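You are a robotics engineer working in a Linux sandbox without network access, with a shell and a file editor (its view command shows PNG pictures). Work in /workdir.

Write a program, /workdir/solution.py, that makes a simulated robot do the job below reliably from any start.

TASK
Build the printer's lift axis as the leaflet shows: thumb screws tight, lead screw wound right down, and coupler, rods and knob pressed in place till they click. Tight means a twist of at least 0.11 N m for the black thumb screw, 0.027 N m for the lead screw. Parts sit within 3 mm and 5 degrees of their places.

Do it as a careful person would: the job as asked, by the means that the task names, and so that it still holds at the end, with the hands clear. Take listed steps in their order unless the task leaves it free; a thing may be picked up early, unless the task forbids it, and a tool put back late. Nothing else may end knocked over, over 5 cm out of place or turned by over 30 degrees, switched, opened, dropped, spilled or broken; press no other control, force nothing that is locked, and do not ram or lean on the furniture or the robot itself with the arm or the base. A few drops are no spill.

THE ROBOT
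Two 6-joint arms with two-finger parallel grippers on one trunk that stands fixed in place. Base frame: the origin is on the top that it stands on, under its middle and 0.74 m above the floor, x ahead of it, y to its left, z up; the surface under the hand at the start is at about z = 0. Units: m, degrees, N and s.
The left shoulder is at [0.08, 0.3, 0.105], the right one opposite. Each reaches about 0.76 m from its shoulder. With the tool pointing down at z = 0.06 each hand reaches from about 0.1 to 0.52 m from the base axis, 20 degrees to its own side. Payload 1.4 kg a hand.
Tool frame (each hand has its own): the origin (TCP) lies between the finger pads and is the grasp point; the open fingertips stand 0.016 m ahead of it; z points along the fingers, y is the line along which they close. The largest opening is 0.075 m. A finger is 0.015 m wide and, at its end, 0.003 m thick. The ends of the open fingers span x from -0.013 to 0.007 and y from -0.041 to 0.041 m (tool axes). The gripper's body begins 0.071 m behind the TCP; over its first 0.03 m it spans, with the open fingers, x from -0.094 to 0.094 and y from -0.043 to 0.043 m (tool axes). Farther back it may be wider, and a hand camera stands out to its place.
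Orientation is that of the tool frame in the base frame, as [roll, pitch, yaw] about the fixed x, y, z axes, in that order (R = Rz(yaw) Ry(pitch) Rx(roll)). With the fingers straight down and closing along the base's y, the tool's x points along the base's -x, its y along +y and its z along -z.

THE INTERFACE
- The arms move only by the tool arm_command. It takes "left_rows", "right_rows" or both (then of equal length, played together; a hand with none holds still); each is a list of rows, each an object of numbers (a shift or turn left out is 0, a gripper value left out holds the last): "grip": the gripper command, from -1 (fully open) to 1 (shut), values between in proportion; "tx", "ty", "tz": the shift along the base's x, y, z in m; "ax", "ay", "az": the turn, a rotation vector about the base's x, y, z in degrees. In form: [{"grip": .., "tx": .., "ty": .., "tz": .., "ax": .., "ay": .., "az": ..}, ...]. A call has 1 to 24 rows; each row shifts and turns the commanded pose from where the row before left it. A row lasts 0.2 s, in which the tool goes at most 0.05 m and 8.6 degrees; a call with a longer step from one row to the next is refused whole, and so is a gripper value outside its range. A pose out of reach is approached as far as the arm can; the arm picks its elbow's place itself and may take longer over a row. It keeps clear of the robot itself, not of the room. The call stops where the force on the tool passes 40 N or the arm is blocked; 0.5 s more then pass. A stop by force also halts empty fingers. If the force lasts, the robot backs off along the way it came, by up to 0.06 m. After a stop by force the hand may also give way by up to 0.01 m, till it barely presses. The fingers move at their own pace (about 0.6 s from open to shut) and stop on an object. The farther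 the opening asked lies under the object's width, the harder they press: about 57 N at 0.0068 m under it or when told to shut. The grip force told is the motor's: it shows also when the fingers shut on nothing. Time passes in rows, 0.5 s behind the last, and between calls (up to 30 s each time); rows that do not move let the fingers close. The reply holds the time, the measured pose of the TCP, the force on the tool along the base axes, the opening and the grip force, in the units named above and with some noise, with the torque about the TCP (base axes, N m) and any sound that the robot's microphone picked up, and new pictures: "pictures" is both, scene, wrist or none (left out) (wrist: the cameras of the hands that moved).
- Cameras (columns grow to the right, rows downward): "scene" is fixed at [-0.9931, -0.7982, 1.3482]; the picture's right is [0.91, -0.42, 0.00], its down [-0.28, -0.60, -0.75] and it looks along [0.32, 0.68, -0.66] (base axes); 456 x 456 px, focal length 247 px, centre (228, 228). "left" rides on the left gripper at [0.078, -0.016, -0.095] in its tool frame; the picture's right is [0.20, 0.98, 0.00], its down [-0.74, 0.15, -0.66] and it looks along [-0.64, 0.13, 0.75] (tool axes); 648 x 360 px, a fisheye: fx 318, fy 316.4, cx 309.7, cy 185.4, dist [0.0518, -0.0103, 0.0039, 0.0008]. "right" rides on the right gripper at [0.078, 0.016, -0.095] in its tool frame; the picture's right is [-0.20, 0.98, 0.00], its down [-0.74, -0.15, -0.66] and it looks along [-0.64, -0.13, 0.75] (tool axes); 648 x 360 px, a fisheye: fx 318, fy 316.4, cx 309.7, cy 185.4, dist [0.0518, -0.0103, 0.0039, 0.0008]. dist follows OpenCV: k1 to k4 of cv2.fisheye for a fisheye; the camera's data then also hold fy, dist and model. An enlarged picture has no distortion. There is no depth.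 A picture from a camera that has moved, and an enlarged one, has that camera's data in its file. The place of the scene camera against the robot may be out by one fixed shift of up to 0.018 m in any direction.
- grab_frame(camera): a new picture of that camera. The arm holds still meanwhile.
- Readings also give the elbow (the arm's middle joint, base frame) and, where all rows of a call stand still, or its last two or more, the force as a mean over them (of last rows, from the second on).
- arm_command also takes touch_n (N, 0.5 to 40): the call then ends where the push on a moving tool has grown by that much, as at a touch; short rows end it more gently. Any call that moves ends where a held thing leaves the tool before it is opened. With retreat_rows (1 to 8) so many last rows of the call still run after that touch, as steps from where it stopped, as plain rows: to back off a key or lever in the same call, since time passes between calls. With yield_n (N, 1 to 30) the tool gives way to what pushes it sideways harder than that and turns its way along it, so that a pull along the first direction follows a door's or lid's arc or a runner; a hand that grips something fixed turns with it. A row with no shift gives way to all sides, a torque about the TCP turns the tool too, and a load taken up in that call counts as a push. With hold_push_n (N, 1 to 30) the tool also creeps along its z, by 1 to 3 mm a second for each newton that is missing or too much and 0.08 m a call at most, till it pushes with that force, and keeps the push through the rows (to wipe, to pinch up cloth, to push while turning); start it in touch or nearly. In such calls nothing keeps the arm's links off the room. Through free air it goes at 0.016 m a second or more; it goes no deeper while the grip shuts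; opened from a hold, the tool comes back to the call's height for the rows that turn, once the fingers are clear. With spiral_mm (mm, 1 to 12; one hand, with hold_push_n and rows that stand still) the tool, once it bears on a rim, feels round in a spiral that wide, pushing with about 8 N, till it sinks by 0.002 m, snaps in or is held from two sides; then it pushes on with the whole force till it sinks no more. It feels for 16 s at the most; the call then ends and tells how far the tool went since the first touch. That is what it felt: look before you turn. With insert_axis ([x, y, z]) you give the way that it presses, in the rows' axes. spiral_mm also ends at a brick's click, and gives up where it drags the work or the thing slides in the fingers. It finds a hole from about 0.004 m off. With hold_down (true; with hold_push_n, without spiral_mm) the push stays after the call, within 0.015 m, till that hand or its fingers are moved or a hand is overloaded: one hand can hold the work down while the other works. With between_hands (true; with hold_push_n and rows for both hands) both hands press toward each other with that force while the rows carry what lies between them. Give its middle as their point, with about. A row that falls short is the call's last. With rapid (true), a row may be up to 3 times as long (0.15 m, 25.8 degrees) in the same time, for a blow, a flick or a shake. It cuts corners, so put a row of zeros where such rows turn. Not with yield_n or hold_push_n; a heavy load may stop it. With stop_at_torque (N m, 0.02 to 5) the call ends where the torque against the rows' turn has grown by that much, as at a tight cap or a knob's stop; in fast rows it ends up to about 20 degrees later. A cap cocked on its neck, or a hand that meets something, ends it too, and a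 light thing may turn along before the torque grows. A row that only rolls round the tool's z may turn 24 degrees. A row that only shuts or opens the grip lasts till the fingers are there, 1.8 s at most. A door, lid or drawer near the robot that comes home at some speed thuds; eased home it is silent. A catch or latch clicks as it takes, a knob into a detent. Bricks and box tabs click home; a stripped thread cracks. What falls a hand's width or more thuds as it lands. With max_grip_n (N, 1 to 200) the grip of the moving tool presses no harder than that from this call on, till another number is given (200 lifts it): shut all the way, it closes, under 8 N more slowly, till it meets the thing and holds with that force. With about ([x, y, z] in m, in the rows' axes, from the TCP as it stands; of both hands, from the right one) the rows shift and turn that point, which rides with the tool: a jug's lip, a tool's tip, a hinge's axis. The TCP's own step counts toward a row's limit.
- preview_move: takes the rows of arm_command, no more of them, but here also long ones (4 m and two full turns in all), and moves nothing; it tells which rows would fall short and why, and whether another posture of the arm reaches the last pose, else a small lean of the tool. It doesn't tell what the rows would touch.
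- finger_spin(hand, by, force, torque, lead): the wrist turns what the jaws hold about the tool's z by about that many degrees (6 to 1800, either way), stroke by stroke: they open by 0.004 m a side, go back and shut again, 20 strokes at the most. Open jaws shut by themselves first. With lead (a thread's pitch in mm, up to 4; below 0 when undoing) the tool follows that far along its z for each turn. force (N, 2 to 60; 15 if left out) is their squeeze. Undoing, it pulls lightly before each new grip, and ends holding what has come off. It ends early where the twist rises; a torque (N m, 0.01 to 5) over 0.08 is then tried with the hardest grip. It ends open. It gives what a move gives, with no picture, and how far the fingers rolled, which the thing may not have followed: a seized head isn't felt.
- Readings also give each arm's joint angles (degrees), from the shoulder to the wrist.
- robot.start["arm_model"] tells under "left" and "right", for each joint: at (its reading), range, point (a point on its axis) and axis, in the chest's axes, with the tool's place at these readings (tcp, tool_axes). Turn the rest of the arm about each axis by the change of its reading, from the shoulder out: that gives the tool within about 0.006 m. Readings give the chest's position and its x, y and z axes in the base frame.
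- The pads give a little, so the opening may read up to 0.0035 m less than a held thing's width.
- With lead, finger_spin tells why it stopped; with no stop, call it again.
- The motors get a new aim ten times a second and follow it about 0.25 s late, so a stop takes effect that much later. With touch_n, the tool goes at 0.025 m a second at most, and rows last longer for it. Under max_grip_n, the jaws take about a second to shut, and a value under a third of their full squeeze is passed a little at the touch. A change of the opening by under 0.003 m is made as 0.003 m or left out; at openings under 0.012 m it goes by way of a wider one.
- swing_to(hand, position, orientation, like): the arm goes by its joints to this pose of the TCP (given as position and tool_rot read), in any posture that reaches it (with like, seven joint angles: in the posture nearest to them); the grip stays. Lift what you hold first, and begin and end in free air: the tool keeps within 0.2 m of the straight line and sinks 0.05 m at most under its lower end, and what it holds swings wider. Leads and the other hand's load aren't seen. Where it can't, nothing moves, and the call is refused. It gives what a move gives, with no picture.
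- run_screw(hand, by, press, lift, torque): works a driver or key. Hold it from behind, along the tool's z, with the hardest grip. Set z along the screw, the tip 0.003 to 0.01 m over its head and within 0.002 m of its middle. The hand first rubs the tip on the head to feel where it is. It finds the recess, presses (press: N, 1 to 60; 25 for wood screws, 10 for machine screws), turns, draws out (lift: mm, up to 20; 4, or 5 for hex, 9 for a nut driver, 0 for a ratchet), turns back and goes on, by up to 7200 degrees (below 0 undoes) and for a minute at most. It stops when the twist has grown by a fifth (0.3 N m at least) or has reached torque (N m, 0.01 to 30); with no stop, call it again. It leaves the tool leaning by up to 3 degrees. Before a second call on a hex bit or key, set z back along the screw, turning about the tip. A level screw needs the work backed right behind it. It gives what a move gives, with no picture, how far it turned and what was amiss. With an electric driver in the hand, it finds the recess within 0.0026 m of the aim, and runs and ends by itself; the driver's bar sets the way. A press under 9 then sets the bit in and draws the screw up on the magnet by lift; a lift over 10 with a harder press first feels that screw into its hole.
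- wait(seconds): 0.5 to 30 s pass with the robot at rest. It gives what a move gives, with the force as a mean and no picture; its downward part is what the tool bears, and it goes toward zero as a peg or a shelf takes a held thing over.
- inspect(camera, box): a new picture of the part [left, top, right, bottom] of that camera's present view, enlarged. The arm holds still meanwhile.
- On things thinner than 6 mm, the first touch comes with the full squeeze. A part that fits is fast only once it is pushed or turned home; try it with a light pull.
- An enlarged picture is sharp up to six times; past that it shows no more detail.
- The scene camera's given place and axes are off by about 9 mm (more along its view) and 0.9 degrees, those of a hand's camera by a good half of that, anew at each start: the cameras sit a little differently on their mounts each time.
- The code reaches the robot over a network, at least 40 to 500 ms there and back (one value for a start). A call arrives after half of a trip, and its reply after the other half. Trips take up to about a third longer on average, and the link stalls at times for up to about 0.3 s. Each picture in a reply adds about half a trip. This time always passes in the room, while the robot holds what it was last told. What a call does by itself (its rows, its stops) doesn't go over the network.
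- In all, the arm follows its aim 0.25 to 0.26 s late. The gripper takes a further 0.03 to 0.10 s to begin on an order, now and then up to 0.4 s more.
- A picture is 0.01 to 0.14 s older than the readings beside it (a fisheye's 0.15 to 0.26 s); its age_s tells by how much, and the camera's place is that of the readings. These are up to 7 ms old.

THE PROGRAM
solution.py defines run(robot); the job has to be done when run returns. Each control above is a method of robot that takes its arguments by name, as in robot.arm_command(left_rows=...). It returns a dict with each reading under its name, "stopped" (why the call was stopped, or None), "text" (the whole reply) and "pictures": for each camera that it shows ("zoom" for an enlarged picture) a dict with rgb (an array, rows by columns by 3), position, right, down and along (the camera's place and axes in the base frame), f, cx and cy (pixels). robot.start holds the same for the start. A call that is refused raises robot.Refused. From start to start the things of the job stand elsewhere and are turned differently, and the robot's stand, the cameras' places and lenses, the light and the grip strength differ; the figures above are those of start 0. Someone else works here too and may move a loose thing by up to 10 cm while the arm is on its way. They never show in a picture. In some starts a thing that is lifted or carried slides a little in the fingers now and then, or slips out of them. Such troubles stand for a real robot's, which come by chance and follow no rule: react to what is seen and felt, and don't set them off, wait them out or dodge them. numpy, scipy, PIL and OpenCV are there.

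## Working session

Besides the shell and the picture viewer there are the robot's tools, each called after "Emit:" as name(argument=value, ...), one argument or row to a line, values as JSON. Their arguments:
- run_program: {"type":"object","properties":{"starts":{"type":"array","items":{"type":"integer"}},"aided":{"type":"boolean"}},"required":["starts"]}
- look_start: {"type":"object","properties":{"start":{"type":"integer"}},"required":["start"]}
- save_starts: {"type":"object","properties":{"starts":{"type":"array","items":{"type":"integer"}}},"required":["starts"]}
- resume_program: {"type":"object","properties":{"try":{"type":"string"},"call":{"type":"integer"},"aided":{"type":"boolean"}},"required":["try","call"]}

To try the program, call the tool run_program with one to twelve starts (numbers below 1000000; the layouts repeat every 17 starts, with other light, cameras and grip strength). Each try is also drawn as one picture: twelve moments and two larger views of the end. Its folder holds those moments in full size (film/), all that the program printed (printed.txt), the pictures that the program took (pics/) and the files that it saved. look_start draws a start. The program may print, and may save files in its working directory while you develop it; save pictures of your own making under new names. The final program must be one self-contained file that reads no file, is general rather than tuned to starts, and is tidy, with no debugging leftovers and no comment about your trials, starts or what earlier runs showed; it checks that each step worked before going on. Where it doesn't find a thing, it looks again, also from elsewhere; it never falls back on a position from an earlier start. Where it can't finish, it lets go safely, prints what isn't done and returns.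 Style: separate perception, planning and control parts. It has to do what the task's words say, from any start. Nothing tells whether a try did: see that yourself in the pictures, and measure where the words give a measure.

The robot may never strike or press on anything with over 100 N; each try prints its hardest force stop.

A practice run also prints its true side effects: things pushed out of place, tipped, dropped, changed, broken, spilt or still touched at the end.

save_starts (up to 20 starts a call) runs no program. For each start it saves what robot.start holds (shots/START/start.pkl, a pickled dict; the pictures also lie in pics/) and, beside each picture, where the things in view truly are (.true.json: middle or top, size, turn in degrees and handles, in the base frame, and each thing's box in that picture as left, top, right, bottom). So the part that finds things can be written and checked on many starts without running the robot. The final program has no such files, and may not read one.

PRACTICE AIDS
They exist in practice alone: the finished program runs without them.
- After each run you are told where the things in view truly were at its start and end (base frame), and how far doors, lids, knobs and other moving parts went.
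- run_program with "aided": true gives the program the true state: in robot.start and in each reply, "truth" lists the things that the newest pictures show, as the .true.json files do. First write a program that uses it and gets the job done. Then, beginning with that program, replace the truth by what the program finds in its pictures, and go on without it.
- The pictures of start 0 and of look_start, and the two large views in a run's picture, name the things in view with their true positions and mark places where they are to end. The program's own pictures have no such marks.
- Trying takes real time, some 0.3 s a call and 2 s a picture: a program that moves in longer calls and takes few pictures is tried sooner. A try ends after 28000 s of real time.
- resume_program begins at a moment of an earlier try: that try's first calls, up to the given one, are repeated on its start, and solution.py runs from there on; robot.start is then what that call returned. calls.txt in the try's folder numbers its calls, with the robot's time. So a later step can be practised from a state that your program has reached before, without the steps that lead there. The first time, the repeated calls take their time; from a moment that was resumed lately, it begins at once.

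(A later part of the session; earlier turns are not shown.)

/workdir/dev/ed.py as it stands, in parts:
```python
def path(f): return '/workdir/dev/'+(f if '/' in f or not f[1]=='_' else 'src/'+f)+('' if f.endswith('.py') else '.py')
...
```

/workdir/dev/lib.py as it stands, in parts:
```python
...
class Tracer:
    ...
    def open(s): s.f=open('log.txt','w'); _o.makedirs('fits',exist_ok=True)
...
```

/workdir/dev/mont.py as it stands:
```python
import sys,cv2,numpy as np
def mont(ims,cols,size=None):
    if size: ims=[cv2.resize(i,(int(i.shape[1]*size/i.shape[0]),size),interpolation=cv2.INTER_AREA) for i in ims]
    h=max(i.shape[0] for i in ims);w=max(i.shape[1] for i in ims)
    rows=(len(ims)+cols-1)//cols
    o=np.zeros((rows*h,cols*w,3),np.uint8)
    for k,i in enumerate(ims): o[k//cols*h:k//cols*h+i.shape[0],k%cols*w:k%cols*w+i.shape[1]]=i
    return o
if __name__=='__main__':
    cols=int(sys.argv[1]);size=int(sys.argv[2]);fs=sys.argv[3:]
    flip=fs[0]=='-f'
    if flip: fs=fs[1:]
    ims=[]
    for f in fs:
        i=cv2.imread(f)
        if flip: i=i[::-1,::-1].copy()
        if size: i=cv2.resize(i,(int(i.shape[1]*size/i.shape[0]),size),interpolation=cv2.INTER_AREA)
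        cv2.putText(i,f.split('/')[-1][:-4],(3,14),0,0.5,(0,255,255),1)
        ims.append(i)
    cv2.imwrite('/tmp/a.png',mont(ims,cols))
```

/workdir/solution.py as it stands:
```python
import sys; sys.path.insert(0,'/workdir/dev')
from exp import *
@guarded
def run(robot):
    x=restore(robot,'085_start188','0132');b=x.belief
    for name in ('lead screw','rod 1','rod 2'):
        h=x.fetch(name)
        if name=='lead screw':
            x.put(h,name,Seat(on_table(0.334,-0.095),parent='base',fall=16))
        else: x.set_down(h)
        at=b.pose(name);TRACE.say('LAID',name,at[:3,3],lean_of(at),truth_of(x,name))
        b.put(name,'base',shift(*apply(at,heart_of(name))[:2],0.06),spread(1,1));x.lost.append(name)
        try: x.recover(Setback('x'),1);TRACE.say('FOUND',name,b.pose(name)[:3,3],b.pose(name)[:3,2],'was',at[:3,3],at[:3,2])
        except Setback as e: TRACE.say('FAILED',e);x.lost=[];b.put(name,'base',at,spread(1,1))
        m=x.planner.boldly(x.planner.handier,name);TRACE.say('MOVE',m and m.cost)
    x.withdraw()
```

Emit:
resume_program(
  try="085_start188",
  call=132,
  aided=true,
)

```text
start 188: the program ran to its end; ended at 760 s after 315 calls; force stops 0; side effects: none; picture: runs/089_start188/film.png
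truly, at the start (base frame, m): axis foot middle [0.179, 0.1, 0.023], turned -87.0 degrees; lift motor middle [0.118, -0.152, 0.03], turned -88.0 degrees; motor strap middle [0.274, 0.284, 0.004], turned -68.0 degrees; stop sleeve middle [0.285, -0.005, 0.03], turned 16.0 degrees; brass bushing middle [0.366, 0.159, 0.012], turned -54.0 degrees; stop sleeve middle [0.348, 0.11, 0.03], turned 104.0 degrees; brass bushing middle [0.271, 0.131, 0.012], turned -177.0 degrees; lift carriage middle [0.226, -0.231, 0.01], turned -39.0 degrees; top block middle [0.125, -0.04, 0.009], turned 153.0 degrees; black thumb screw middle [0.362, -0.162, 0.026], turned 90.0 degrees; guide rod middle [0.362, -0.036, 0.09], turned 90.0 degrees; black thumb screw middle [0.408, -0.217, 0.006], turned -22.0 degrees; guide rod middle [0.362, -0.078, 0.09], turned 90.0 degrees; shaft coupler middle [0.259, 0.2, 0.01], turned 31.0 degrees; lead screw middle [0.362, -0.12, 0.073], turned 90.0 degrees; jog knob middle [0.248, 0.379, 0.009], turned 66.0 degrees
truly, at the end (base frame, m): axis foot middle [0.179, 0.1, 0.023], turned -87.0 degrees; lift motor middle [0.118, -0.152, 0.03], turned -88.0 degrees; motor strap middle [0.274, 0.284, 0.004], turned -68.0 degrees; stop sleeve middle [0.285, -0.005, 0.03], turned 16.0 degrees; brass bushing middle [0.366, 0.159, 0.012], turned -54.0 degrees; stop sleeve middle [0.348, 0.11, 0.03], turned 104.0 degrees; brass bushing middle [0.271, 0.131, 0.012], turned -177.0 degrees; lift carriage middle [0.226, -0.231, 0.01], turned -39.0 degrees; top block middle [0.125, -0.04, 0.009], turned 153.0 degrees; guide rod middle [0.362, -0.036, 0.09], turned 165.0 degrees; black thumb screw middle [0.408, -0.217, 0.006], turned -22.0 degrees; guide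 rod middle [0.362, -0.078, 0.09], turned 90.0 degrees; shaft coupler middle [0.259, 0.2, 0.01], turned 31.0 degrees; lead screw middle [0.333, -0.097, 0.068], turned 106.0 degrees; jog knob middle [0.248, 0.379, 0.009], turned 66.0 degrees; output carrier middle [0.197, 0.485, 0.018], turned -105.0 degrees
```

```bash
cd /workdir/dev; grep "LAID\|FOUND\|FAILED\|MOVE\|CRASH\|bar \|band\|roll\|Error" ../runs/089_start188/log.txt | cut -c1-190 | head -44
```

```text
[168 307] LAID lead screw [ 0.334 -0.095  0.   ] 0.0 ([0.333, -0.097, 0.068], 106.0, 0, 'est', [0.334, -0.095, 0.0675], -165.0, 0.0)
[181 334] bar merit=0.4853 middle=[ 0.226 -0.204  0.017] way=[-0.75  0.63  0.17]
[181 334] bar merit=0.3275 middle=[ 0.213 -0.188  0.068] way=[-0.1 -0.  -1. ]
[202 371] bar merit=0.4391 middle=[ 0.333 -0.094  0.072] way=[-0.   -0.02  1.  ]
[202 371] bar merit=0.42 middle=[ 0.224 -0.204  0.007] way=[-0.78  0.63 -0.04]
[202 371] bar merit=0.3896 middle=[0.453 0.053 0.006] way=[ 0.08 -1.    0.02]
[207 381] roll name=lead screw way=None took=[]
[210 383] FOUND lead screw [ 0.3345 -0.0936 -0.0004] [-0.0011 -0.0015  1.    ] was [ 0.334 -0.095  0.   ] [0. 0. 1.]
[210 383] MOVE 2.6091109073707255
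[265 465] LAID rod 1 [ 0.3622 -0.033   0.0052] 0.07850222927539596 ([0.362, -0.036, 0.09], 165.0, 0, 'est', [0.3622, -0.0329, 0.0902], -15.0, 0.1)
[279 492] bar merit=0.4356 middle=[ 0.362 -0.037  0.094] way=[-0.01  0.05 -1.  ]
[279 492] bar merit=0.3161 middle=[ 0.365 -0.045  0.089] way=[-0.1   0.37 -0.92]
[283 500] roll name=rod 1 way=None took=[]
[286 503] band low=-1.0056248 high=nan
[286 503] FOUND rod 1 [ 0.3662 -0.0393 -0.0003] [ 0.0041 -0.0023  1.    ] was [ 0.3622 -0.033   0.0052] [0.0005 0.0013 1.    ]
[286 503] MOVE 1.7334222864840994
[396 660] LAID rod 2 [ 0.3593 -0.0724  0.0055] 0.03027309297350333 ([0.362, -0.078, 0.09], 91.0, 0, 'est', [0.3593, -0.0724, 0.0905], -74.9, 0.0)
[411 688] bar merit=0.4334 middle=[ 0.554 -0.016  0.007] way=[ 1.   -0.    0.04]
[411 688] bar merit=0.3499 middle=[ 0.325 -0.089  0.087] way=[ 0.02  0.01 -1.  ]
[411 688] bar merit=0.2851 middle=[0.342 0.086 0.089] way=[ 0.03 -0.1   0.99]
[434 737] bar merit=0.5094 middle=[ 0.35  -0.074  0.094] way=[-0.07  0.01 -1.  ]
[434 737] bar merit=0.343 middle=[0.451 0.067 0.007] way=[-0.09  1.    0.01]
[434 737] bar merit=0.3172 middle=[ 0.254 -0.228  0.007] way=[-0.77  0.64  0.02]
[439 748] roll name=rod 2 way=None took=[]
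[442 750] band low=-1.0411289 high=nan
[442 750] FOUND rod 2 [ 0.358  -0.0736  0.0006] [0.0083 0.0071 0.9999] was [ 0.3593 -0.0724  0.0055] [-0.      0.0005  1.    ]
[442 750] MOVE 1.0966436895500489
```

```bash
cd /workdir/dev; python3 build.py; cp /workdir/solution.py built_090.py; grep -c TRACE /workdir/solution.py; wc -l /workdir/solution.py; python3 -c "import sys; sys.path.insert(0,'/workdir'); import solution; print('ok')"; rm -rf /workdir/__pycache__; rm -rf /workdir/runs/08[0-4]_*/pics /workdir/runs/08[0-4]_*/*.ck; df -h /workdir | tail -1
```

```text
lines 3842 unused []
longest line 143 over 130: 1
0
3842 /workdir/solution.py
ok
/dev/vda        252G   35G   47G  43% /
```

Emit:
run_program(
  starts=[192,193,194,195,196,197,198,199],
)

```text
start 192: the program ran to its end; ended at 2098 s after 1380 calls; force stops 1, the hardest at 40 N; side effects: none; picture: runs/090_start192/film.png
truly, at the start (base frame, m): axis foot middle [0.305, -0.155, 0.023], turned -96.0 degrees; lift motor middle [0.092, 0.104, 0.03], turned -2.0 degrees; stop sleeve middle [0.313, 0.144, 0.03], turned -166.0 degrees; brass bushing middle [0.358, 0.012, 0.012], turned 89.0 degrees; stop sleeve middle [0.184, -0.199, 0.03], turned -163.0 degrees; brass bushing middle [0.44, 0.045, 0.012], turned -135.0 degrees; lift carriage middle [0.221, -0.311, 0.01], turned -22.0 degrees; top block middle [0.343, -0.425, 0.009], turned 104.0 degrees; black thumb screw middle [0.461, -0.387, 0.009], turned -100.0 degrees; black thumb screw middle [0.413, -0.494, 0.009], turned 122.0 degrees; guide rod middle [0.412, -0.278, 0.09], turned 90.0 degrees; shaft coupler middle [0.448, -0.062, 0.01], turned -113.0 degrees; lead screw middle [0.412, -0.32, 0.073], turned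 90.0 degrees; jog knob middle [0.288, 0.017, 0.009], turned -113.0 degrees; filament drive wheel middle [0.38, 0.272, 0.009], turned 90.0 degrees; gearbox cover middle [0.374, 0.359, 0.007], turned -100.0 degrees
truly, at the end (base frame, m): axis foot middle [0.306, -0.155, 0.023], turned -94.0 degrees; lift motor middle [0.306, -0.155, 0.038], turned -4.0 degrees; motor strap middle [0.306, -0.155, 0.05], turned -95.0 degrees; stop sleeve middle [0.302, -0.197, 0.058], turned 128.0 degrees; stop sleeve middle [0.309, -0.113, 0.058], turned 59.0 degrees; brass bushing middle [0.302, -0.197, 0.101], turned -161.0 degrees; lift carriage middle [0.306, -0.155, 0.098], turned -94.0 degrees; top block middle [0.306, -0.155, 0.175], turned -94.0 degrees; lead screw middle [0.306, -0.155, 0.138], turned 117.0 degrees; jog knob middle [0.306, -0.155, 0.202], turned -132.0 degrees; ring gear middle [0.264, 0.376, 0.015], turned -82.0 degrees; gearbox cover middle [0.374, 0.359, 0.007], turned -100.0 degrees; planet carrier middle [0.247, 0.615, 0.014], turned -70.0 degrees; output bearing middle [0.317, 0.272, 0.004], turned 90.0 degrees; filament drive wheel middle [0.38, 0.272, 0.009], turned 90.0 degrees; leaflet middle [0.591, 0.5, 0.133], turned -90.0 degrees
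The lift axis is built.

start 193: the program ran to its end; ended at 2109 s after 1252 calls; force stops 0; side effects: none; picture: runs/090_start193/film.png
truly, at the start (base frame, m): axis foot middle [0.184, -0.09, 0.023], turned -54.0 degrees; lift motor middle [0.296, 0.273, 0.03], turned 99.0 degrees; motor strap middle [0.245, 0.173, 0.004], turned -118.0 degrees; brass bushing middle [0.336, 0.169, 0.012], turned 111.0 degrees; stop sleeve middle [0.406, 0.104, 0.03], turned -149.0 degrees; lift carriage middle [0.279, -0.312, 0.01], turned -80.0 degrees; top block middle [0.333, -0.078, 0.009], turned 45.0 degrees; black thumb screw middle [0.517, -0.299, 0.009], turned 153.0 degrees; guide rod middle [0.412, -0.136, 0.09], turned 90.0 degrees; black thumb screw middle [0.424, -0.344, 0.009], turned 10.0 degrees; guide rod middle [0.412, -0.178, 0.09], turned 90.0 degrees; shaft coupler middle [0.303, 0.078, 0.01], turned -147.0 degrees; lead screw middle [0.412, -0.22, 0.073], turned 90.0 degrees; jog knob middle [0.413, 0.221, 0.009], turned 113.0 degrees; filament drive wheel middle [0.38, 0.372, 0.009], turned 90.0 degrees; output bearing middle [0.317, 0.372, 0.004], turned 90.0 degrees
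truly, at the end (base frame, m): axis foot middle [0.184, -0.09, 0.023], turned -54.0 degrees; lift motor middle [0.184, -0.09, 0.038], turned 36.0 degrees; motor strap middle [0.184, -0.09, 0.05], turned -53.0 degrees; stop sleeve middle [0.159, -0.056, 0.058], turned 43.0 degrees; brass bushing middle [0.209, -0.124, 0.101], turned 116.0 degrees; stop sleeve middle [0.209, -0.124, 0.058], turned -143.0 degrees; brass bushing middle [0.159, -0.057, 0.101], turned 78.0 degrees; lift carriage middle [0.184, -0.09, 0.098], turned 127.0 degrees; top block middle [0.184, -0.09, 0.175], turned 126.0 degrees; shaft coupler middle [0.184, -0.09, 0.069], turned -55.0 degrees; lead screw middle [0.184, -0.09, 0.138], turned 112.0 degrees; jog knob middle [0.184, -0.09, 0.202], turned 60.0 degrees; ring gear middle [0.264, 0.476, 0.015], turned -82.0 degrees; output carrier middle [0.247, 0.385, 0.018], turned -105.0 degrees; output bearing middle [0.317, 0.372, 0.004], turned 90.0 degrees; gearbox cover middle [0.374, 0.459, 0.007], turned -100.0 degrees
The lift axis is built.

start 194: the program ran to its end; ended at 1884 s after 1205 calls; force stops 0; side effects: none; picture: runs/090_start194/film.png
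truly, at the start (base frame, m): axis foot middle [0.175, -0.089, 0.023], turned -66.0 degrees; lift motor middle [0.435, -0.056, 0.03], turned 20.0 degrees; motor strap middle [0.376, 0.054, 0.004], turned -66.0 degrees; stop sleeve middle [0.303, 0.121, 0.03], turned -1.0 degrees; brass bushing middle [0.263, 0.204, 0.012], turned -53.0 degrees; lift carriage middle [0.25, -0.268, 0.01], turned 167.0 degrees; top block middle [0.321, -0.128, 0.009], turned 97.0 degrees; black thumb screw middle [0.383, -0.291, 0.009], turned -85.0 degrees; guide rod middle [0.412, -0.186, 0.09], turned 90.0 degrees; black thumb screw middle [0.489, -0.371, 0.009], turned 136.0 degrees; guide rod middle [0.411, -0.225, 0.09], turned 90.0 degrees; lead screw middle [0.412, -0.273, 0.073], turned 91.0 degrees; filament drive wheel middle [0.38, 0.322, 0.009], turned 90.0 degrees; output bearing middle [0.317, 0.322, 0.004], turned 90.0 degrees; gearbox cover middle [0.374, 0.409, 0.007], turned -100.0 degrees; output carrier middle [0.247, 0.335, 0.018], turned -105.0 degrees
truly, at the end (base frame, m): axis foot middle [0.176, -0.09, 0.023], turned -66.0 degrees; motor strap middle [0.176, -0.09, 0.05], turned -67.0 degrees; stop sleeve middle [0.193, -0.128, 0.058], turned 2.0 degrees; brass bushing middle [0.159, -0.051, 0.101], turned -47.0 degrees; lift carriage middle [0.176, -0.089, 0.098], turned -66.0 degrees; top block middle [0.176, -0.089, 0.175], turned 114.0 degrees; shaft coupler middle [0.176, -0.089, 0.069], turned -68.0 degrees; lead screw middle [0.176, -0.089, 0.138], turned 160.0 degrees; jog knob middle [0.176, -0.089, 0.202], turned -79.0 degrees; ring gear middle [0.264, 0.426, 0.015], turned -82.0 degrees; output bearing middle [0.317, 0.322, 0.004], turned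 90.0 degrees; gearbox cover middle [0.374, 0.409, 0.007], turned -100.0 degrees; filament drive wheel middle [0.38, 0.322, 0.009], turned 90.0 degrees; planet carrier middle [0.247, 0.665, 0.014], turned -70.0 degrees; leaflet middle [0.591, 0.55, 0.133], turned -90.0 degrees
The lift axis is built.

start 195: the program ran to its end; ended at 2101 s after 1295 calls; force stops 0; side effects: none; picture: runs/090_start195/film.png
truly, at the start (base frame, m): axis foot middle [0.288, -0.011, 0.023], turned -166.0 degrees; lift motor middle [0.192, 0.141, 0.03], turned 108.0 degrees; motor strap middle [0.271, 0.264, 0.004], turned -93.0 degrees; stop sleeve middle [0.419, 0.02, 0.03], turned 160.0 degrees; brass bushing middle [0.402, 0.074, 0.012], turned -123.0 degrees; brass bushing middle [0.233, 0.368, 0.012], turned -93.0 degrees; lift carriage middle [0.144, -0.123, 0.01], turned 7.0 degrees; top block middle [0.258, -0.209, 0.009], turned -66.0 degrees; black thumb screw middle [0.484, -0.254, 0.009], turned -49.0 degrees; guide rod middle [0.412, -0.036, 0.09], turned 90.0 degrees; black thumb screw middle [0.492, -0.278, 0.009], turned -42.0 degrees; guide rod middle [0.412, -0.078, 0.09], turned 90.0 degrees; shaft coupler middle [0.456, 0.28, 0.01], turned -139.0 degrees; lead screw middle [0.412, -0.12, 0.073], turned 90.0 degrees; jog knob middle [0.314, 0.139, 0.009], turned 86.0 degrees; filament drive wheel middle [0.38, 0.472, 0.009], turned 90.0 degrees
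truly, at the end (base frame, m): axis foot middle [0.286, -0.012, 0.023], turned -165.0 degrees; lift motor middle [0.286, -0.012, 0.038], turned 105.0 degrees; motor strap middle [0.286, -0.012, 0.05], turned -166.0 degrees; stop sleeve middle [0.327, -0.002, 0.058], turned -21.0 degrees; lift carriage middle [0.286, -0.012, 0.098], turned 15.0 degrees; top block middle [0.286, -0.012, 0.175], turned 15.0 degrees; guide rod middle [0.327, -0.001, 0.093], turned 120.0 degrees; shaft coupler middle [0.286, -0.012, 0.069], turned -153.0 degrees; lead screw middle [0.286, -0.012, 0.138], turned 90.0 degrees; jog knob middle [0.286, -0.012, 0.202], turned 85.0 degrees; output carrier middle [0.247, 0.485, 0.018], turned -105.0 degrees; output bearing middle [0.317, 0.472, 0.004], turned 90.0 degrees; ring gear middle [0.264, 0.576, 0.015], turned -82.0 degrees; filament drive wheel middle [0.38, 0.472, 0.009], turned 90.0 degrees; gearbox cover middle [0.374, 0.559, 0.007], turned -100.0 degrees; planet carrier middle [0.247, 0.815, 0.014], turned -70.0 degrees
The lift axis is built.

start 196: the program ran to its end; ended at 2049 s after 1251 calls; force stops 0; side effects: none; picture: runs/090_start196/film.png
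truly, at the start (base frame, m): axis foot middle [0.357, -0.237, 0.023], turned 177.0 degrees; lift motor middle [0.095, -0.144, 0.03], turned -49.0 degrees; motor strap middle [0.233, -0.143, 0.004], turned -107.0 degrees; brass bushing middle [0.253, -0.419, 0.012], turned -76.0 degrees; brass bushing middle [0.32, -0.138, 0.012], turned 38.0 degrees; lift carriage middle [0.136, -0.465, 0.01], turned 106.0 degrees; top block middle [0.303, -0.553, 0.009], turned -121.0 degrees; black thumb screw middle [0.358, -0.442, 0.009], turned -110.0 degrees; guide rod middle [0.412, -0.336, 0.09], turned 90.0 degrees; guide rod middle [0.412, -0.378, 0.09], turned 90.0 degrees; lead screw middle [0.412, -0.42, 0.073], turned 90.0 degrees; jog knob middle [0.44, -0.034, 0.009], turned -128.0 degrees; gearbox cover middle [0.374, 0.259, 0.007], turned -100.0 degrees; filament drive wheel middle [0.38, 0.172, 0.009], turned 90.0 degrees; ring gear middle [0.264, 0.276, 0.015], turned -82.0 degrees; output bearing middle [0.317, 0.172, 0.004], turned 90.0 degrees
truly, at the end (base frame, m): axis foot middle [0.356, -0.237, 0.023], turned 177.0 degrees; lift motor middle [0.357, -0.238, 0.038], turned -3.0 degrees; motor strap middle [0.356, -0.237, 0.05], turned -3.0 degrees; stop sleeve middle [0.399, -0.239, 0.058], turned 141.0 degrees; brass bushing middle [0.398, -0.239, 0.101], turned -29.0 degrees; stop sleeve middle [0.314, -0.235, 0.058], turned -99.0 degrees; brass bushing middle [0.314, -0.235, 0.101], turned 24.0 degrees; lift carriage middle [0.356, -0.237, 0.098], turned 178.0 degrees; top block middle [0.356, -0.237, 0.175], turned -3.0 degrees; guide rod middle [0.398, -0.239, 0.093], turned 57.0 degrees; black thumb screw middle [0.355, -0.268, 0.053],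 turned 139.0 degrees; guide rod middle [0.314, -0.235, 0.093], turned 147.0 degrees; shaft coupler middle [0.357, -0.237, 0.069], turned -170.0 degrees; lead screw middle [0.356, -0.237, 0.138], turned 133.0 degrees; jog knob middle [0.356, -0.237, 0.202], turned -146.0 degrees; planet carrier middle [0.247, 0.515, 0.014], turned -70.0 degrees
The lift axis is built.

start 197: the program ran to its end; ended at 2560 s after 1408 calls; force stops 0; side effects: none; picture: runs/090_start197/film.png
truly, at the start (base frame, m): axis foot middle [0.245, -0.085, 0.023], turned -101.0 degrees; lift motor middle [0.132, -0.071, 0.03], turned -133.0 degrees; stop sleeve middle [0.432, -0.326, 0.03], turned -118.0 degrees; stop sleeve middle [0.365, -0.042, 0.03], turned -116.0 degrees; lift carriage middle [0.262, -0.354, 0.01], turned -31.0 degrees; top block middle [0.224, -0.233, 0.009], turned -163.0 degrees; black thumb screw middle [0.418, -0.24, 0.009], turned -160.0 degrees; guide rod middle [0.362, -0.136, 0.09], turned 90.0 degrees; black thumb screw middle [0.38, -0.375, 0.009], turned -90.0 degrees; guide rod middle [0.362, -0.178, 0.09], turned 90.0 degrees; shaft coupler middle [0.333, 0.055, 0.01], turned -90.0 degrees; lead screw middle [0.362, -0.22, 0.073], turned 90.0 degrees; jog knob middle [0.258, 0.119, 0.009], turned -17.0 degrees; filament drive wheel middle [0.33, 0.372, 0.009], turned 90.0 degrees; output bearing middle [0.267, 0.372, 0.004], turned 90.0 degrees; gearbox cover middle [0.324, 0.459, 0.007], turned -100.0 degrees
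truly, at the end (base frame, m): axis foot middle [0.245, -0.087, 0.023], turned -101.0 degrees; lift motor middle [0.245, -0.088, 0.038], turned 169.0 degrees; motor strap middle [0.245, -0.087, 0.05], turned -102.0 degrees; stop sleeve middle [0.237, -0.128, 0.058], turned 172.0 degrees; stop sleeve middle [0.254, -0.046, 0.058], turned 142.0 degrees; brass bushing middle [0.237, -0.128, 0.101], turned -171.0 degrees; lift carriage middle [0.245, -0.087, 0.098], turned 79.0 degrees; top block middle [0.245, -0.087, 0.175], turned -101.0 degrees; black thumb screw middle [0.215, -0.081, 0.053], turned 108.0 degrees; guide rod middle [0.237, -0.128, 0.093], turned 109.0 degrees; shaft coupler middle [0.245, -0.088, 0.069], turned -78.0 degrees; lead screw middle [0.245, -0.087, 0.138], turned 110.0 degrees; jog knob middle [0.245, -0.087, 0.202], turned -29.0 degrees; ring gear middle [0.214, 0.476, 0.015], turned -82.0 degrees; output carrier middle [0.197, 0.385, 0.018], turned -105.0 degrees; output bearing middle [0.267, 0.372, 0.004], turned 90.0 degrees
The lift axis is built.

start 198: the program ran to its end; ended at 1969 s after 1187 calls; force stops 0; side effects: none; picture: runs/090_start198/film.png
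truly, at the start (base frame, m): axis foot middle [0.261, -0.092, 0.023], turned 83.0 degrees; lift motor middle [0.342, 0.259, 0.03], turned -55.0 degrees; stop sleeve middle [0.319, 0.199, 0.03], turned -137.0 degrees; lift carriage middle [0.503, -0.237, 0.01], turned -139.0 degrees; top block middle [0.028, -0.138, 0.009], turned -161.0 degrees; black thumb screw middle [0.362, -0.212, 0.026], turned 90.0 degrees; guide rod middle [0.362, -0.086, 0.09], turned 90.0 degrees; black thumb screw middle [0.362, -0.254, 0.026], turned 90.0 degrees; guide rod middle [0.362, -0.128, 0.09], turned 90.0 degrees; shaft coupler middle [0.234, 0.32, 0.01], turned 137.0 degrees; lead screw middle [0.362, -0.17, 0.073], turned 90.0 degrees; jog knob middle [0.277, 0.096, 0.009], turned -143.0 degrees; filament drive wheel middle [0.33, 0.422, 0.009], turned 90.0 degrees; output bearing middle [0.267, 0.422, 0.004], turned 90.0 degrees; leaflet middle [0.554, 0.121, 0.133], turned -88.0 degrees; gearbox cover middle [0.324, 0.509, 0.007], turned -100.0 degrees
truly, at the end (base frame, m): axis foot middle [0.261, -0.092, 0.023], turned 83.0 degrees; lift motor middle [0.261, -0.092, 0.038], turned -97.0 degrees; motor strap middle [0.261, -0.092, 0.05], turned -97.0 degrees; stop sleeve middle [0.266, -0.05, 0.058], turned -178.0 degrees; brass bushing middle [0.266, -0.05, 0.101], turned -154.0 degrees; stop sleeve middle [0.256, -0.134, 0.058], turned -146.0 degrees; top block middle [0.261, -0.092, 0.175], turned -97.0 degrees; lead screw middle [0.261, -0.092, 0.138], turned 100.0 degrees; jog knob middle [0.261, -0.092, 0.202], turned -150.0 degrees; output carrier middle [0.197, 0.435, 0.018], turned -105.0 degrees; output bearing middle [0.267, 0.422, 0.004], turned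 90.0 degrees; ring gear middle [0.214, 0.526, 0.015], turned -82.0 degrees; filament drive wheel middle [0.33, 0.422, 0.009], turned 90.0 degrees; gearbox cover middle [0.324, 0.509, 0.007], turned -100.0 degrees; planet carrier middle [0.197, 0.765, 0.014], turned -70.0 degrees; leaflet middle [0.541, 0.65, 0.133], turned -90.0 degrees
The lift axis is built.

start 199: the program ran to its end; ended at 1966 s after 1205 calls; force stops 0; side effects: none; picture: runs/090_start199/film.png
truly, at the start (base frame, m): axis foot middle [0.292, -0.062, 0.023], turned -71.0 degrees; lift motor middle [0.427, -0.01, 0.03], turned 23.0 degrees; stop sleeve middle [0.334, 0.166, 0.03], turned 111.0 degrees; stop sleeve middle [0.408, 0.241, 0.03], turned 136.0 degrees; brass bushing middle [0.263, 0.207, 0.012], turned 90.0 degrees; lift carriage middle [0.249, -0.215, 0.01], turned 137.0 degrees; top block middle [0.26, -0.348, 0.009], turned 64.0 degrees; black thumb screw middle [0.453, -0.262, 0.009], turned 38.0 degrees; guide rod middle [0.412, -0.136, 0.09], turned 90.0 degrees; black thumb screw middle [0.445, -0.309, 0.009], turned 90.0 degrees; guide rod middle [0.412, -0.178, 0.09], turned 90.0 degrees; shaft coupler middle [0.312, 0.073, 0.01], turned 65.0 degrees; lead screw middle [0.412, -0.22, 0.073], turned 90.0 degrees; jog knob middle [0.319, 0.119, 0.009], turned 175.0 degrees; filament drive wheel middle [0.38, 0.372, 0.009], turned 90.0 degrees; output bearing middle [0.317, 0.372, 0.004], turned 90.0 degrees
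truly, at the end (base frame, m): axis foot middle [0.292, -0.062, 0.023], turned -72.0 degrees; stop sleeve middle [0.279, -0.022, 0.058], turned -159.0 degrees; brass bushing middle [0.305, -0.101, 0.101], turned -18.0 degrees; stop sleeve middle [0.305, -0.102, 0.058], turned 122.0 degrees; lift carriage middle [0.292, -0.061, 0.098], turned 108.0 degrees; top block middle [0.292, -0.061, 0.175], turned 108.0 degrees; lead screw middle [0.292, -0.061, 0.138], turned 124.0 degrees; jog knob middle [0.292, -0.061, 0.202], turned 179.0 degrees; ring gear middle [0.264, 0.476, 0.015], turned -82.0 degrees; output bearing middle [0.317, 0.372, 0.004], turned 90.0 degrees; gearbox cover middle [0.374, 0.459, 0.007], turned -100.0 degrees; filament drive wheel middle [0.38, 0.372, 0.009], turned 90.0 degrees; planet carrier middle [0.247, 0.715, 0.014], turned -70.0 degrees; leaflet middle [0.591, 0.6, 0.133], turned -90.0 degrees
The lift axis is built.
```

```bash
cd /workdir; awk 'length>130' solution.py; ls runs/090_start192; head -3 runs/090_start192/calls.txt; grep -v "arm_command$\|inspect$\|grab_frame$\|wait$" runs/090_start192/calls.txt | head -30 | tr '\n' ';'; for s in 192 193 194 195 196 197 198 199; do echo -n "$s: $(grep -c swing_to runs/090_start$s/calls.txt) "; done
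```

```text
        view, (others, fingers) = self.framed(hand, name, np.outer(np.linspace(heights[0], heights[-1], 16), Z)), self.surroundings(hand, name)
calls.txt
film
film.png
pics
printed.txt
solution.py
1 1.2 s arm_command
2 2.7 s arm_command
3 4.3 s arm_command
320 499.4 s swing_to;321 500.2 s swing_to;660 1111.1 s swing_to;661 1111.9 s swing_to;933 1476.2 s swing_to;934 1477.0 s swing_to;1374 2086.4 s swing_to;1375 2087.2 s swing_to;1376 2087.9 s swing_to;1379 2095.1 s swing_to;192: 10 193: 10 194: 6 195: 8 196: 10 197: 8 198: 6 199: 8 
```

View /workdir/runs/090_start192/film.png

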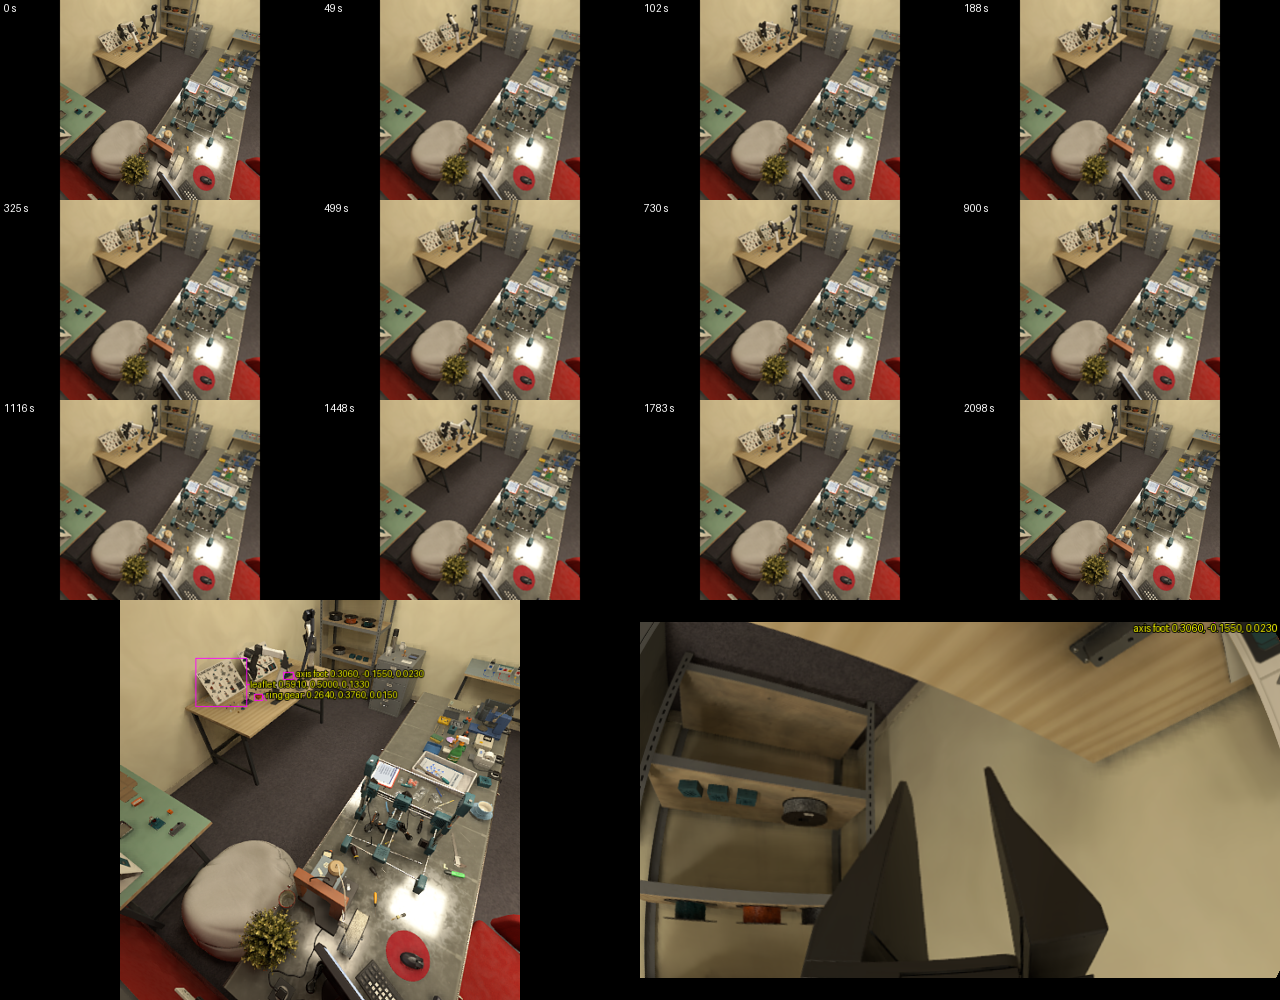

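```bash
cd /workdir/dev; ls ../runs/090_start192/pics | tail -4; ls ../runs/090_start192/pics | wc -l; cat > last.py <<'EOF'
import sys,glob,cv2,numpy as np
from mont import mont
ims=[]
for d in sorted(glob.glob('/workdir/runs/%s_*'%sys.argv[1])):
    fs=sorted(glob.glob(d+'/film/*.png'));P=sorted(glob.glob(d+'/pics/*.png'),key=lambda f:int(f.split('/')[-1].split('_')[0]))
    best=None
    for f in P[-40:]:
        im=cv2.imread(f);h=cv2.cvtColor(im,cv2.COLOR_BGR2HSV)
        blue=((h[...,0]>100)&(h[...,0]<120)&(h[...,1]>120)&(h[...,2]>60)).mean()
        if best is None or min(blue,0.004)>=best[0]*0.7: best=(min(blue,0.004),f,im)
    im=np.ascontiguousarray(best[2][::-1,::-1]);cv2.putText(im,d[-3:]+' '+best[1].split('/')[-1],(5,20),0,0.7,(0,255,255),2);ims.append(im)
cv2.imwrite('/tmp/a.png',mont(ims,4,380))
EOF
python3 last.py 090; sed -n '312,322p;652,662p;925,935p' ../runs/090_start192/calls.txt | tr '\n' ';'
```

```text
981_zoom.json
981_zoom.png
982_zoom.json
982_zoom.png
690
312 495.2 s inspect;313 495.4 s inspect;314 495.6 s inspect;315 495.7 s inspect;316 495.8 s inspect;317 495.9 s inspect;318 496.0 s inspect;319 498.6 s arm_command;320 499.4 s swing_to;321 500.2 s swing_to;322 501.7 s wait;652 1102.7 s inspect;653 1104.3 s arm_command;654 1105.3 s arm_command;655 1106.3 s arm_command;656 1107.2 s arm_command;657 1108.0 s arm_command;658 1108.8 s arm_command;659 1110.3 s arm_command;660 1111.1 s swing_to;661 1111.9 s swing_to;662 1115.6 s arm_command;925 1466.0 s arm_command;926 1467.0 s arm_command;927 1468.7 s arm_command;928 1469.9 s arm_command;929 1471.0 s arm_command;930 1472.2 s arm_command;931 1473.3 s arm_command;932 1475.5 s arm_command;933 1476.2 s swing_to;934 1477.0 s swing_to;935 1478.6 s wait;
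```

View /tmp/a.png

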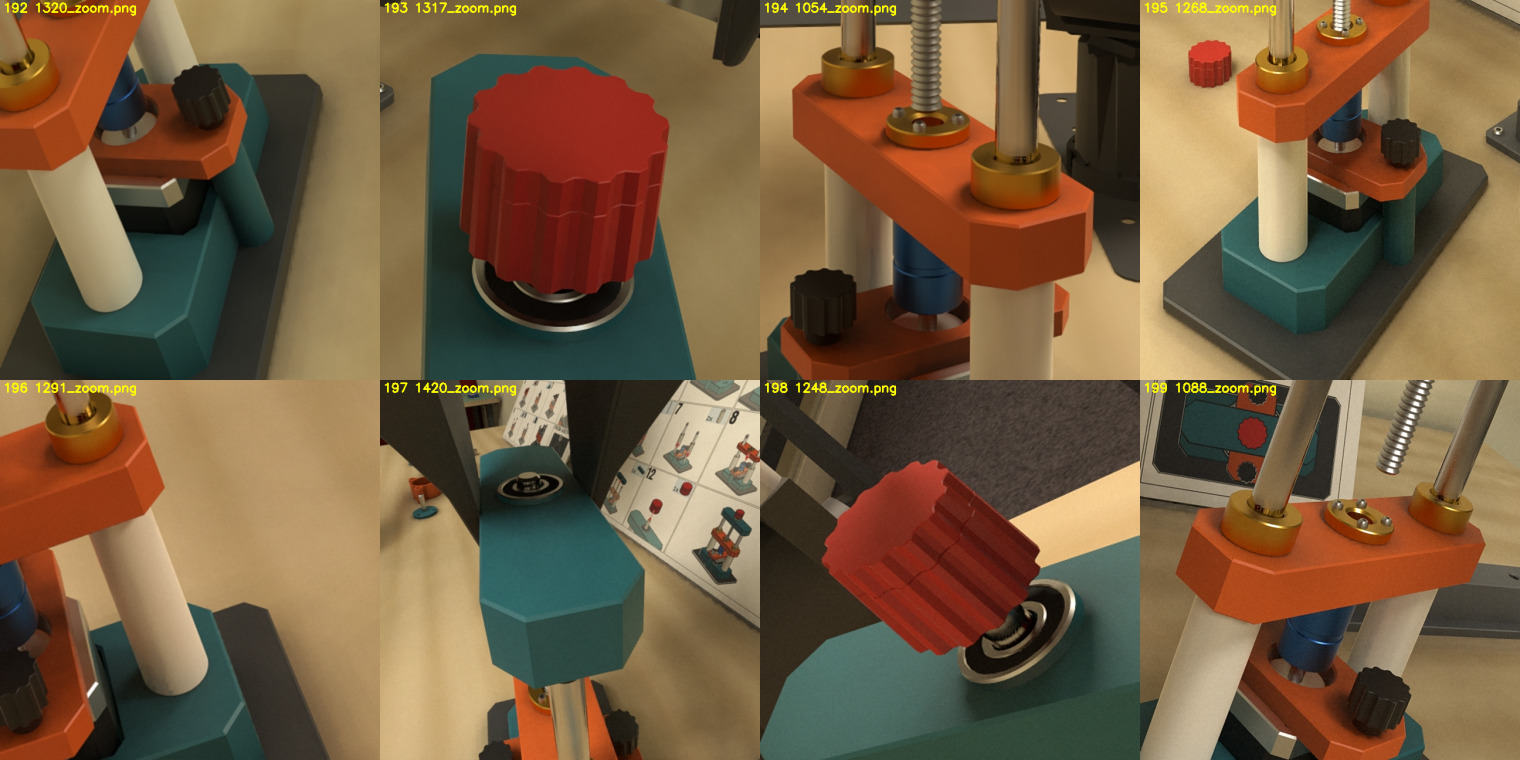

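```bash
cd /workdir; grep -h -B1 "reply.*stopped in.*\(force\| N\)" runs/07[0-9]*/log.txt runs/08*/log.txt | grep -v "torque" | cut -c1-190 | tail -24; ls runs/090_start192/film; ls runs/090_start192/pics | grep png | sort -n | awk -F_ '$1>590 && $1<670' | tr '\n' ' '
```

```text
00_0s.png
01_49s.png
02_102s.png
03_188s.png
04_325s.png
05_499s.png
06_730s.png
07_900s.png
08_1116s.png
09_1448s.png
10_1783s.png
11_2098s.png
603_zoom.png 604_zoom.png 605_zoom.png 606_zoom.png 629_zoom.png 630_zoom.png 631_zoom.png 632_zoom.png 641_zoom.png 642_zoom.png 643_zoom.png 644_zoom.png 647_zoom.png 648_zoom.png 649_zoom.png 650_zoom.png 665_zoom.png 666_zoom.png 667_zoom.png 
```

```bash
cd /workdir; grep -h "  reply" runs/0[5-8]*/log.txt | sed 's/^\[[0-9 ]*\] *//; s/[0-9.]\+/N/g' | cut -c1-150 | sort | uniq -c | sort -rn | head -20; cat runs/090_start192/pics/650_zoom.json | head -c 600; cd dev; python3 - <<'EOF'
import cv2,glob,numpy as np
from mont import mont
P=sorted(glob.glob('/workdir/runs/090_start192/pics/*.png'),key=lambda f:int(f.split('/')[-1].split('_')[0]))
n=[int(f.split('/')[-1].split('_')[0]) for f in P]
C=[l.split() for l in open('/workdir/runs/090_start192/calls.txt')];pc=[int(c[0]) for c in C if c[3] in('inspect','grab_frame')]
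print(len(P),len(pc))
P=P[len(P)-len(pc):];ims=[]
for call in (319,659,932):
    k=int(np.searchsorted(pc,call))
    for i in (k-2,k-1,k,k+2):
        im=np.ascontiguousarray(cv2.imread(P[i])[::-1,::-1]);cv2.putText(im,str(pc[i]),(5,30),0,1,(0,255,255),2);ims.append(im)
cv2.imwrite('/tmp/a.png',mont(ims,4,330))
EOF
```

```text
    315 reply arm_command {'stop_at_torque': N} stopped in row N (right hand): the torque grew by the amount asked; the commanded pose is now the measured one
    264 reply arm_command {} None ['heard: snap']
    218 reply arm_command {'stop_at_torque': N} stopped in row N (left hand): the torque grew by the amount asked; the commanded pose is now the measured one 
     38 reply arm_command {} None ['the right upper arm leant on something, up to N N']
     27 reply arm_command {'max_grip_n': N} None ['heard: thud']
     23 reply arm_command {} None ["right hand out of reach, approached as far as the arm can: row N (row N: the arm would meet the robot's body; short by N m
     10 reply arm_command {} stopped in row N (right hand): the held thing left the tool; the commanded pose is now the measured one []
      8 reply arm_command {'stop_at_torque': N} None ['left hand out of reach, approached as far as the arm can: row N (row N: the arm would meet the other ar
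      7 reply arm_command {} None ['left hand out of reach, approached as far as the arm can: row N (row N: the arm would meet the other arm; short by N m and
      7 reply arm_command {'max_grip_n': N} None ['the right upper arm leant on something, up to N N']
      6 reply arm_command {} stopped in row N (right hand): the held thing left the tool; the commanded pose is now the measured one ['heard: thud']
      3 reply arm_command {} stopped in row N (right hand): the force on the tool passed its limit at N N (the readings are from after the stop); the commande
      2 reply arm_command {'max_grip_n': N} None ["right hand out of reach, approached as far as the arm can: row N (row N: the arm can't take that pose from 
      1 reply arm_command {} stopped in row N (left hand): the held thing left the tool; the commanded pose is now the measured one []
      1 reply arm_command {} stopped in row N (left hand): the force on the tool passed its limit at N N (the readings are from after the stop); the commanded
      1 reply arm_command {} None ['heard: thud']
{"position": [0.3076, 0.1779, 0.1863], "right": [0.9239, 0.0373, -0.3809], "down": [0.3826, -0.0646, 0.9216], "along": [0.0097, -0.9972, -0.0739], "f": 2417.3, "cx": 321.7, "cy": 1069.6, "age_s": 0.172}345 342
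```

View /tmp/a.png

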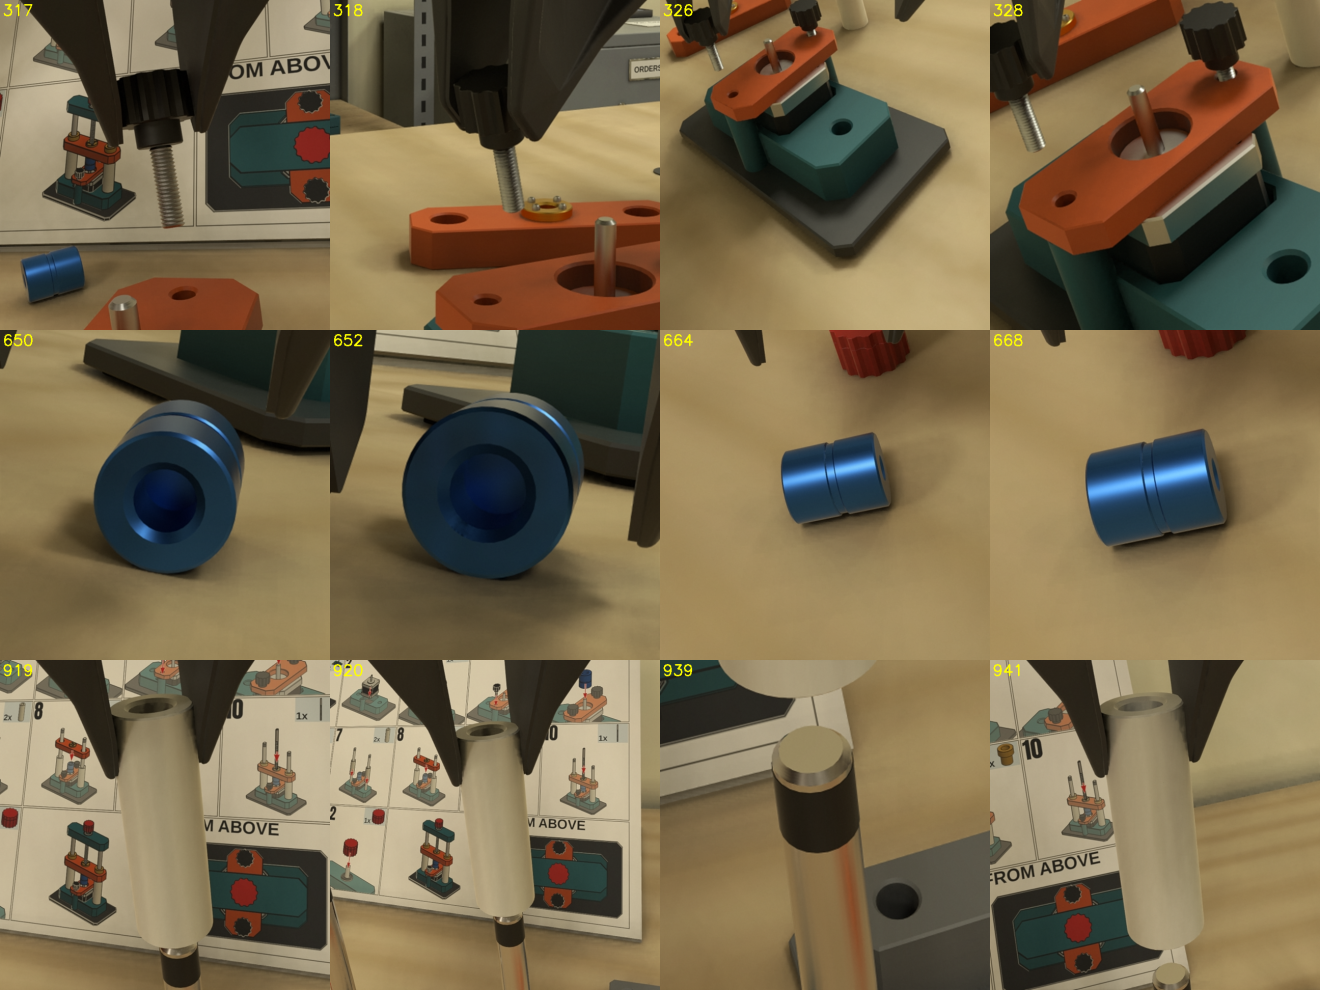

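```bash
cd /workdir; grep -c "leant on" runs/0[5-8]*/log.txt | grep -v ":0"; for f in $(grep -l "force on the tool passed" runs/0[5-8]*/log.txt); do echo $f; grep -B2 -A1 "reply.*force on the tool passed" $f | cut -c1-170; done
```

```text
runs/070_start138/log.txt:15
runs/077_start155/log.txt:15
runs/080_start172/log.txt:17
runs/051_start15/log.txt
[713 1333] fit#1 right rod 1 sup 0.95 n 139 surprise 1.3  [ 0.6  0.3  0.2 -0.  -0.7 -0. ]
[717 1338] gripped name=rod 1 w=0.009 miss=[ 0.3  0.1 -1. ]
[721 1345]   reply arm_command {} stopped in row 7 (right hand): the force on the tool passed its limit at 40 N (the readings are from after the stop); the commanded pose
[721 1348] MISHAP Setback the right arm stopped: stopped in row 7 (right hand): the force on the tool passed its limit at 40 N (the readings are from after the stop); the
[726 1353]   reply arm_command {} stopped in row 7 (right hand): the force on the tool passed its limit at 46 N (the readings are from after the stop); the commanded pose
[726 1356] MISHAP Setback the right arm stopped: stopped in row 7 (right hand): the force on the tool passed its limit at 46 N (the readings are from after the stop); the
[731 1361]   reply arm_command {} stopped in row 7 (right hand): the force on the tool passed its limit at 47 N (the readings are from after the stop); the commanded pose
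[731 1363] MISHAP Setback the right arm stopped: stopped in row 7 (right hand): the force on the tool passed its limit at 47 N (the readings are from after the stop); the
runs/060_start126/log.txt
[295 507] held name=screw 1 merits=[0.86 0.84 0.83 0.82 0.83 0.82 0.83] changes=[[0, 0, 0, 0, 0, 0], [0, 0, 0, 0, 1, 0], [-1, 0, 0, 0, 2, -1], [-1, 0, 0, 0, 1, 0], [0, 0,
[298 515] enter name=screw 1 attempt=0 push=0.0 past=5.4178 F=[ 0.6 -0.3  1.7]
[300 517]   reply arm_command {} stopped in row 4 (left hand): the force on the tool passed its limit at 40 N (the readings are from after the stop); the commanded pose i
[300 518] lowered name=screw 1 height=7.3223 floor=5.3 F=[-0.4  0.2  0.6] lat=[-1.  -0.6]
```

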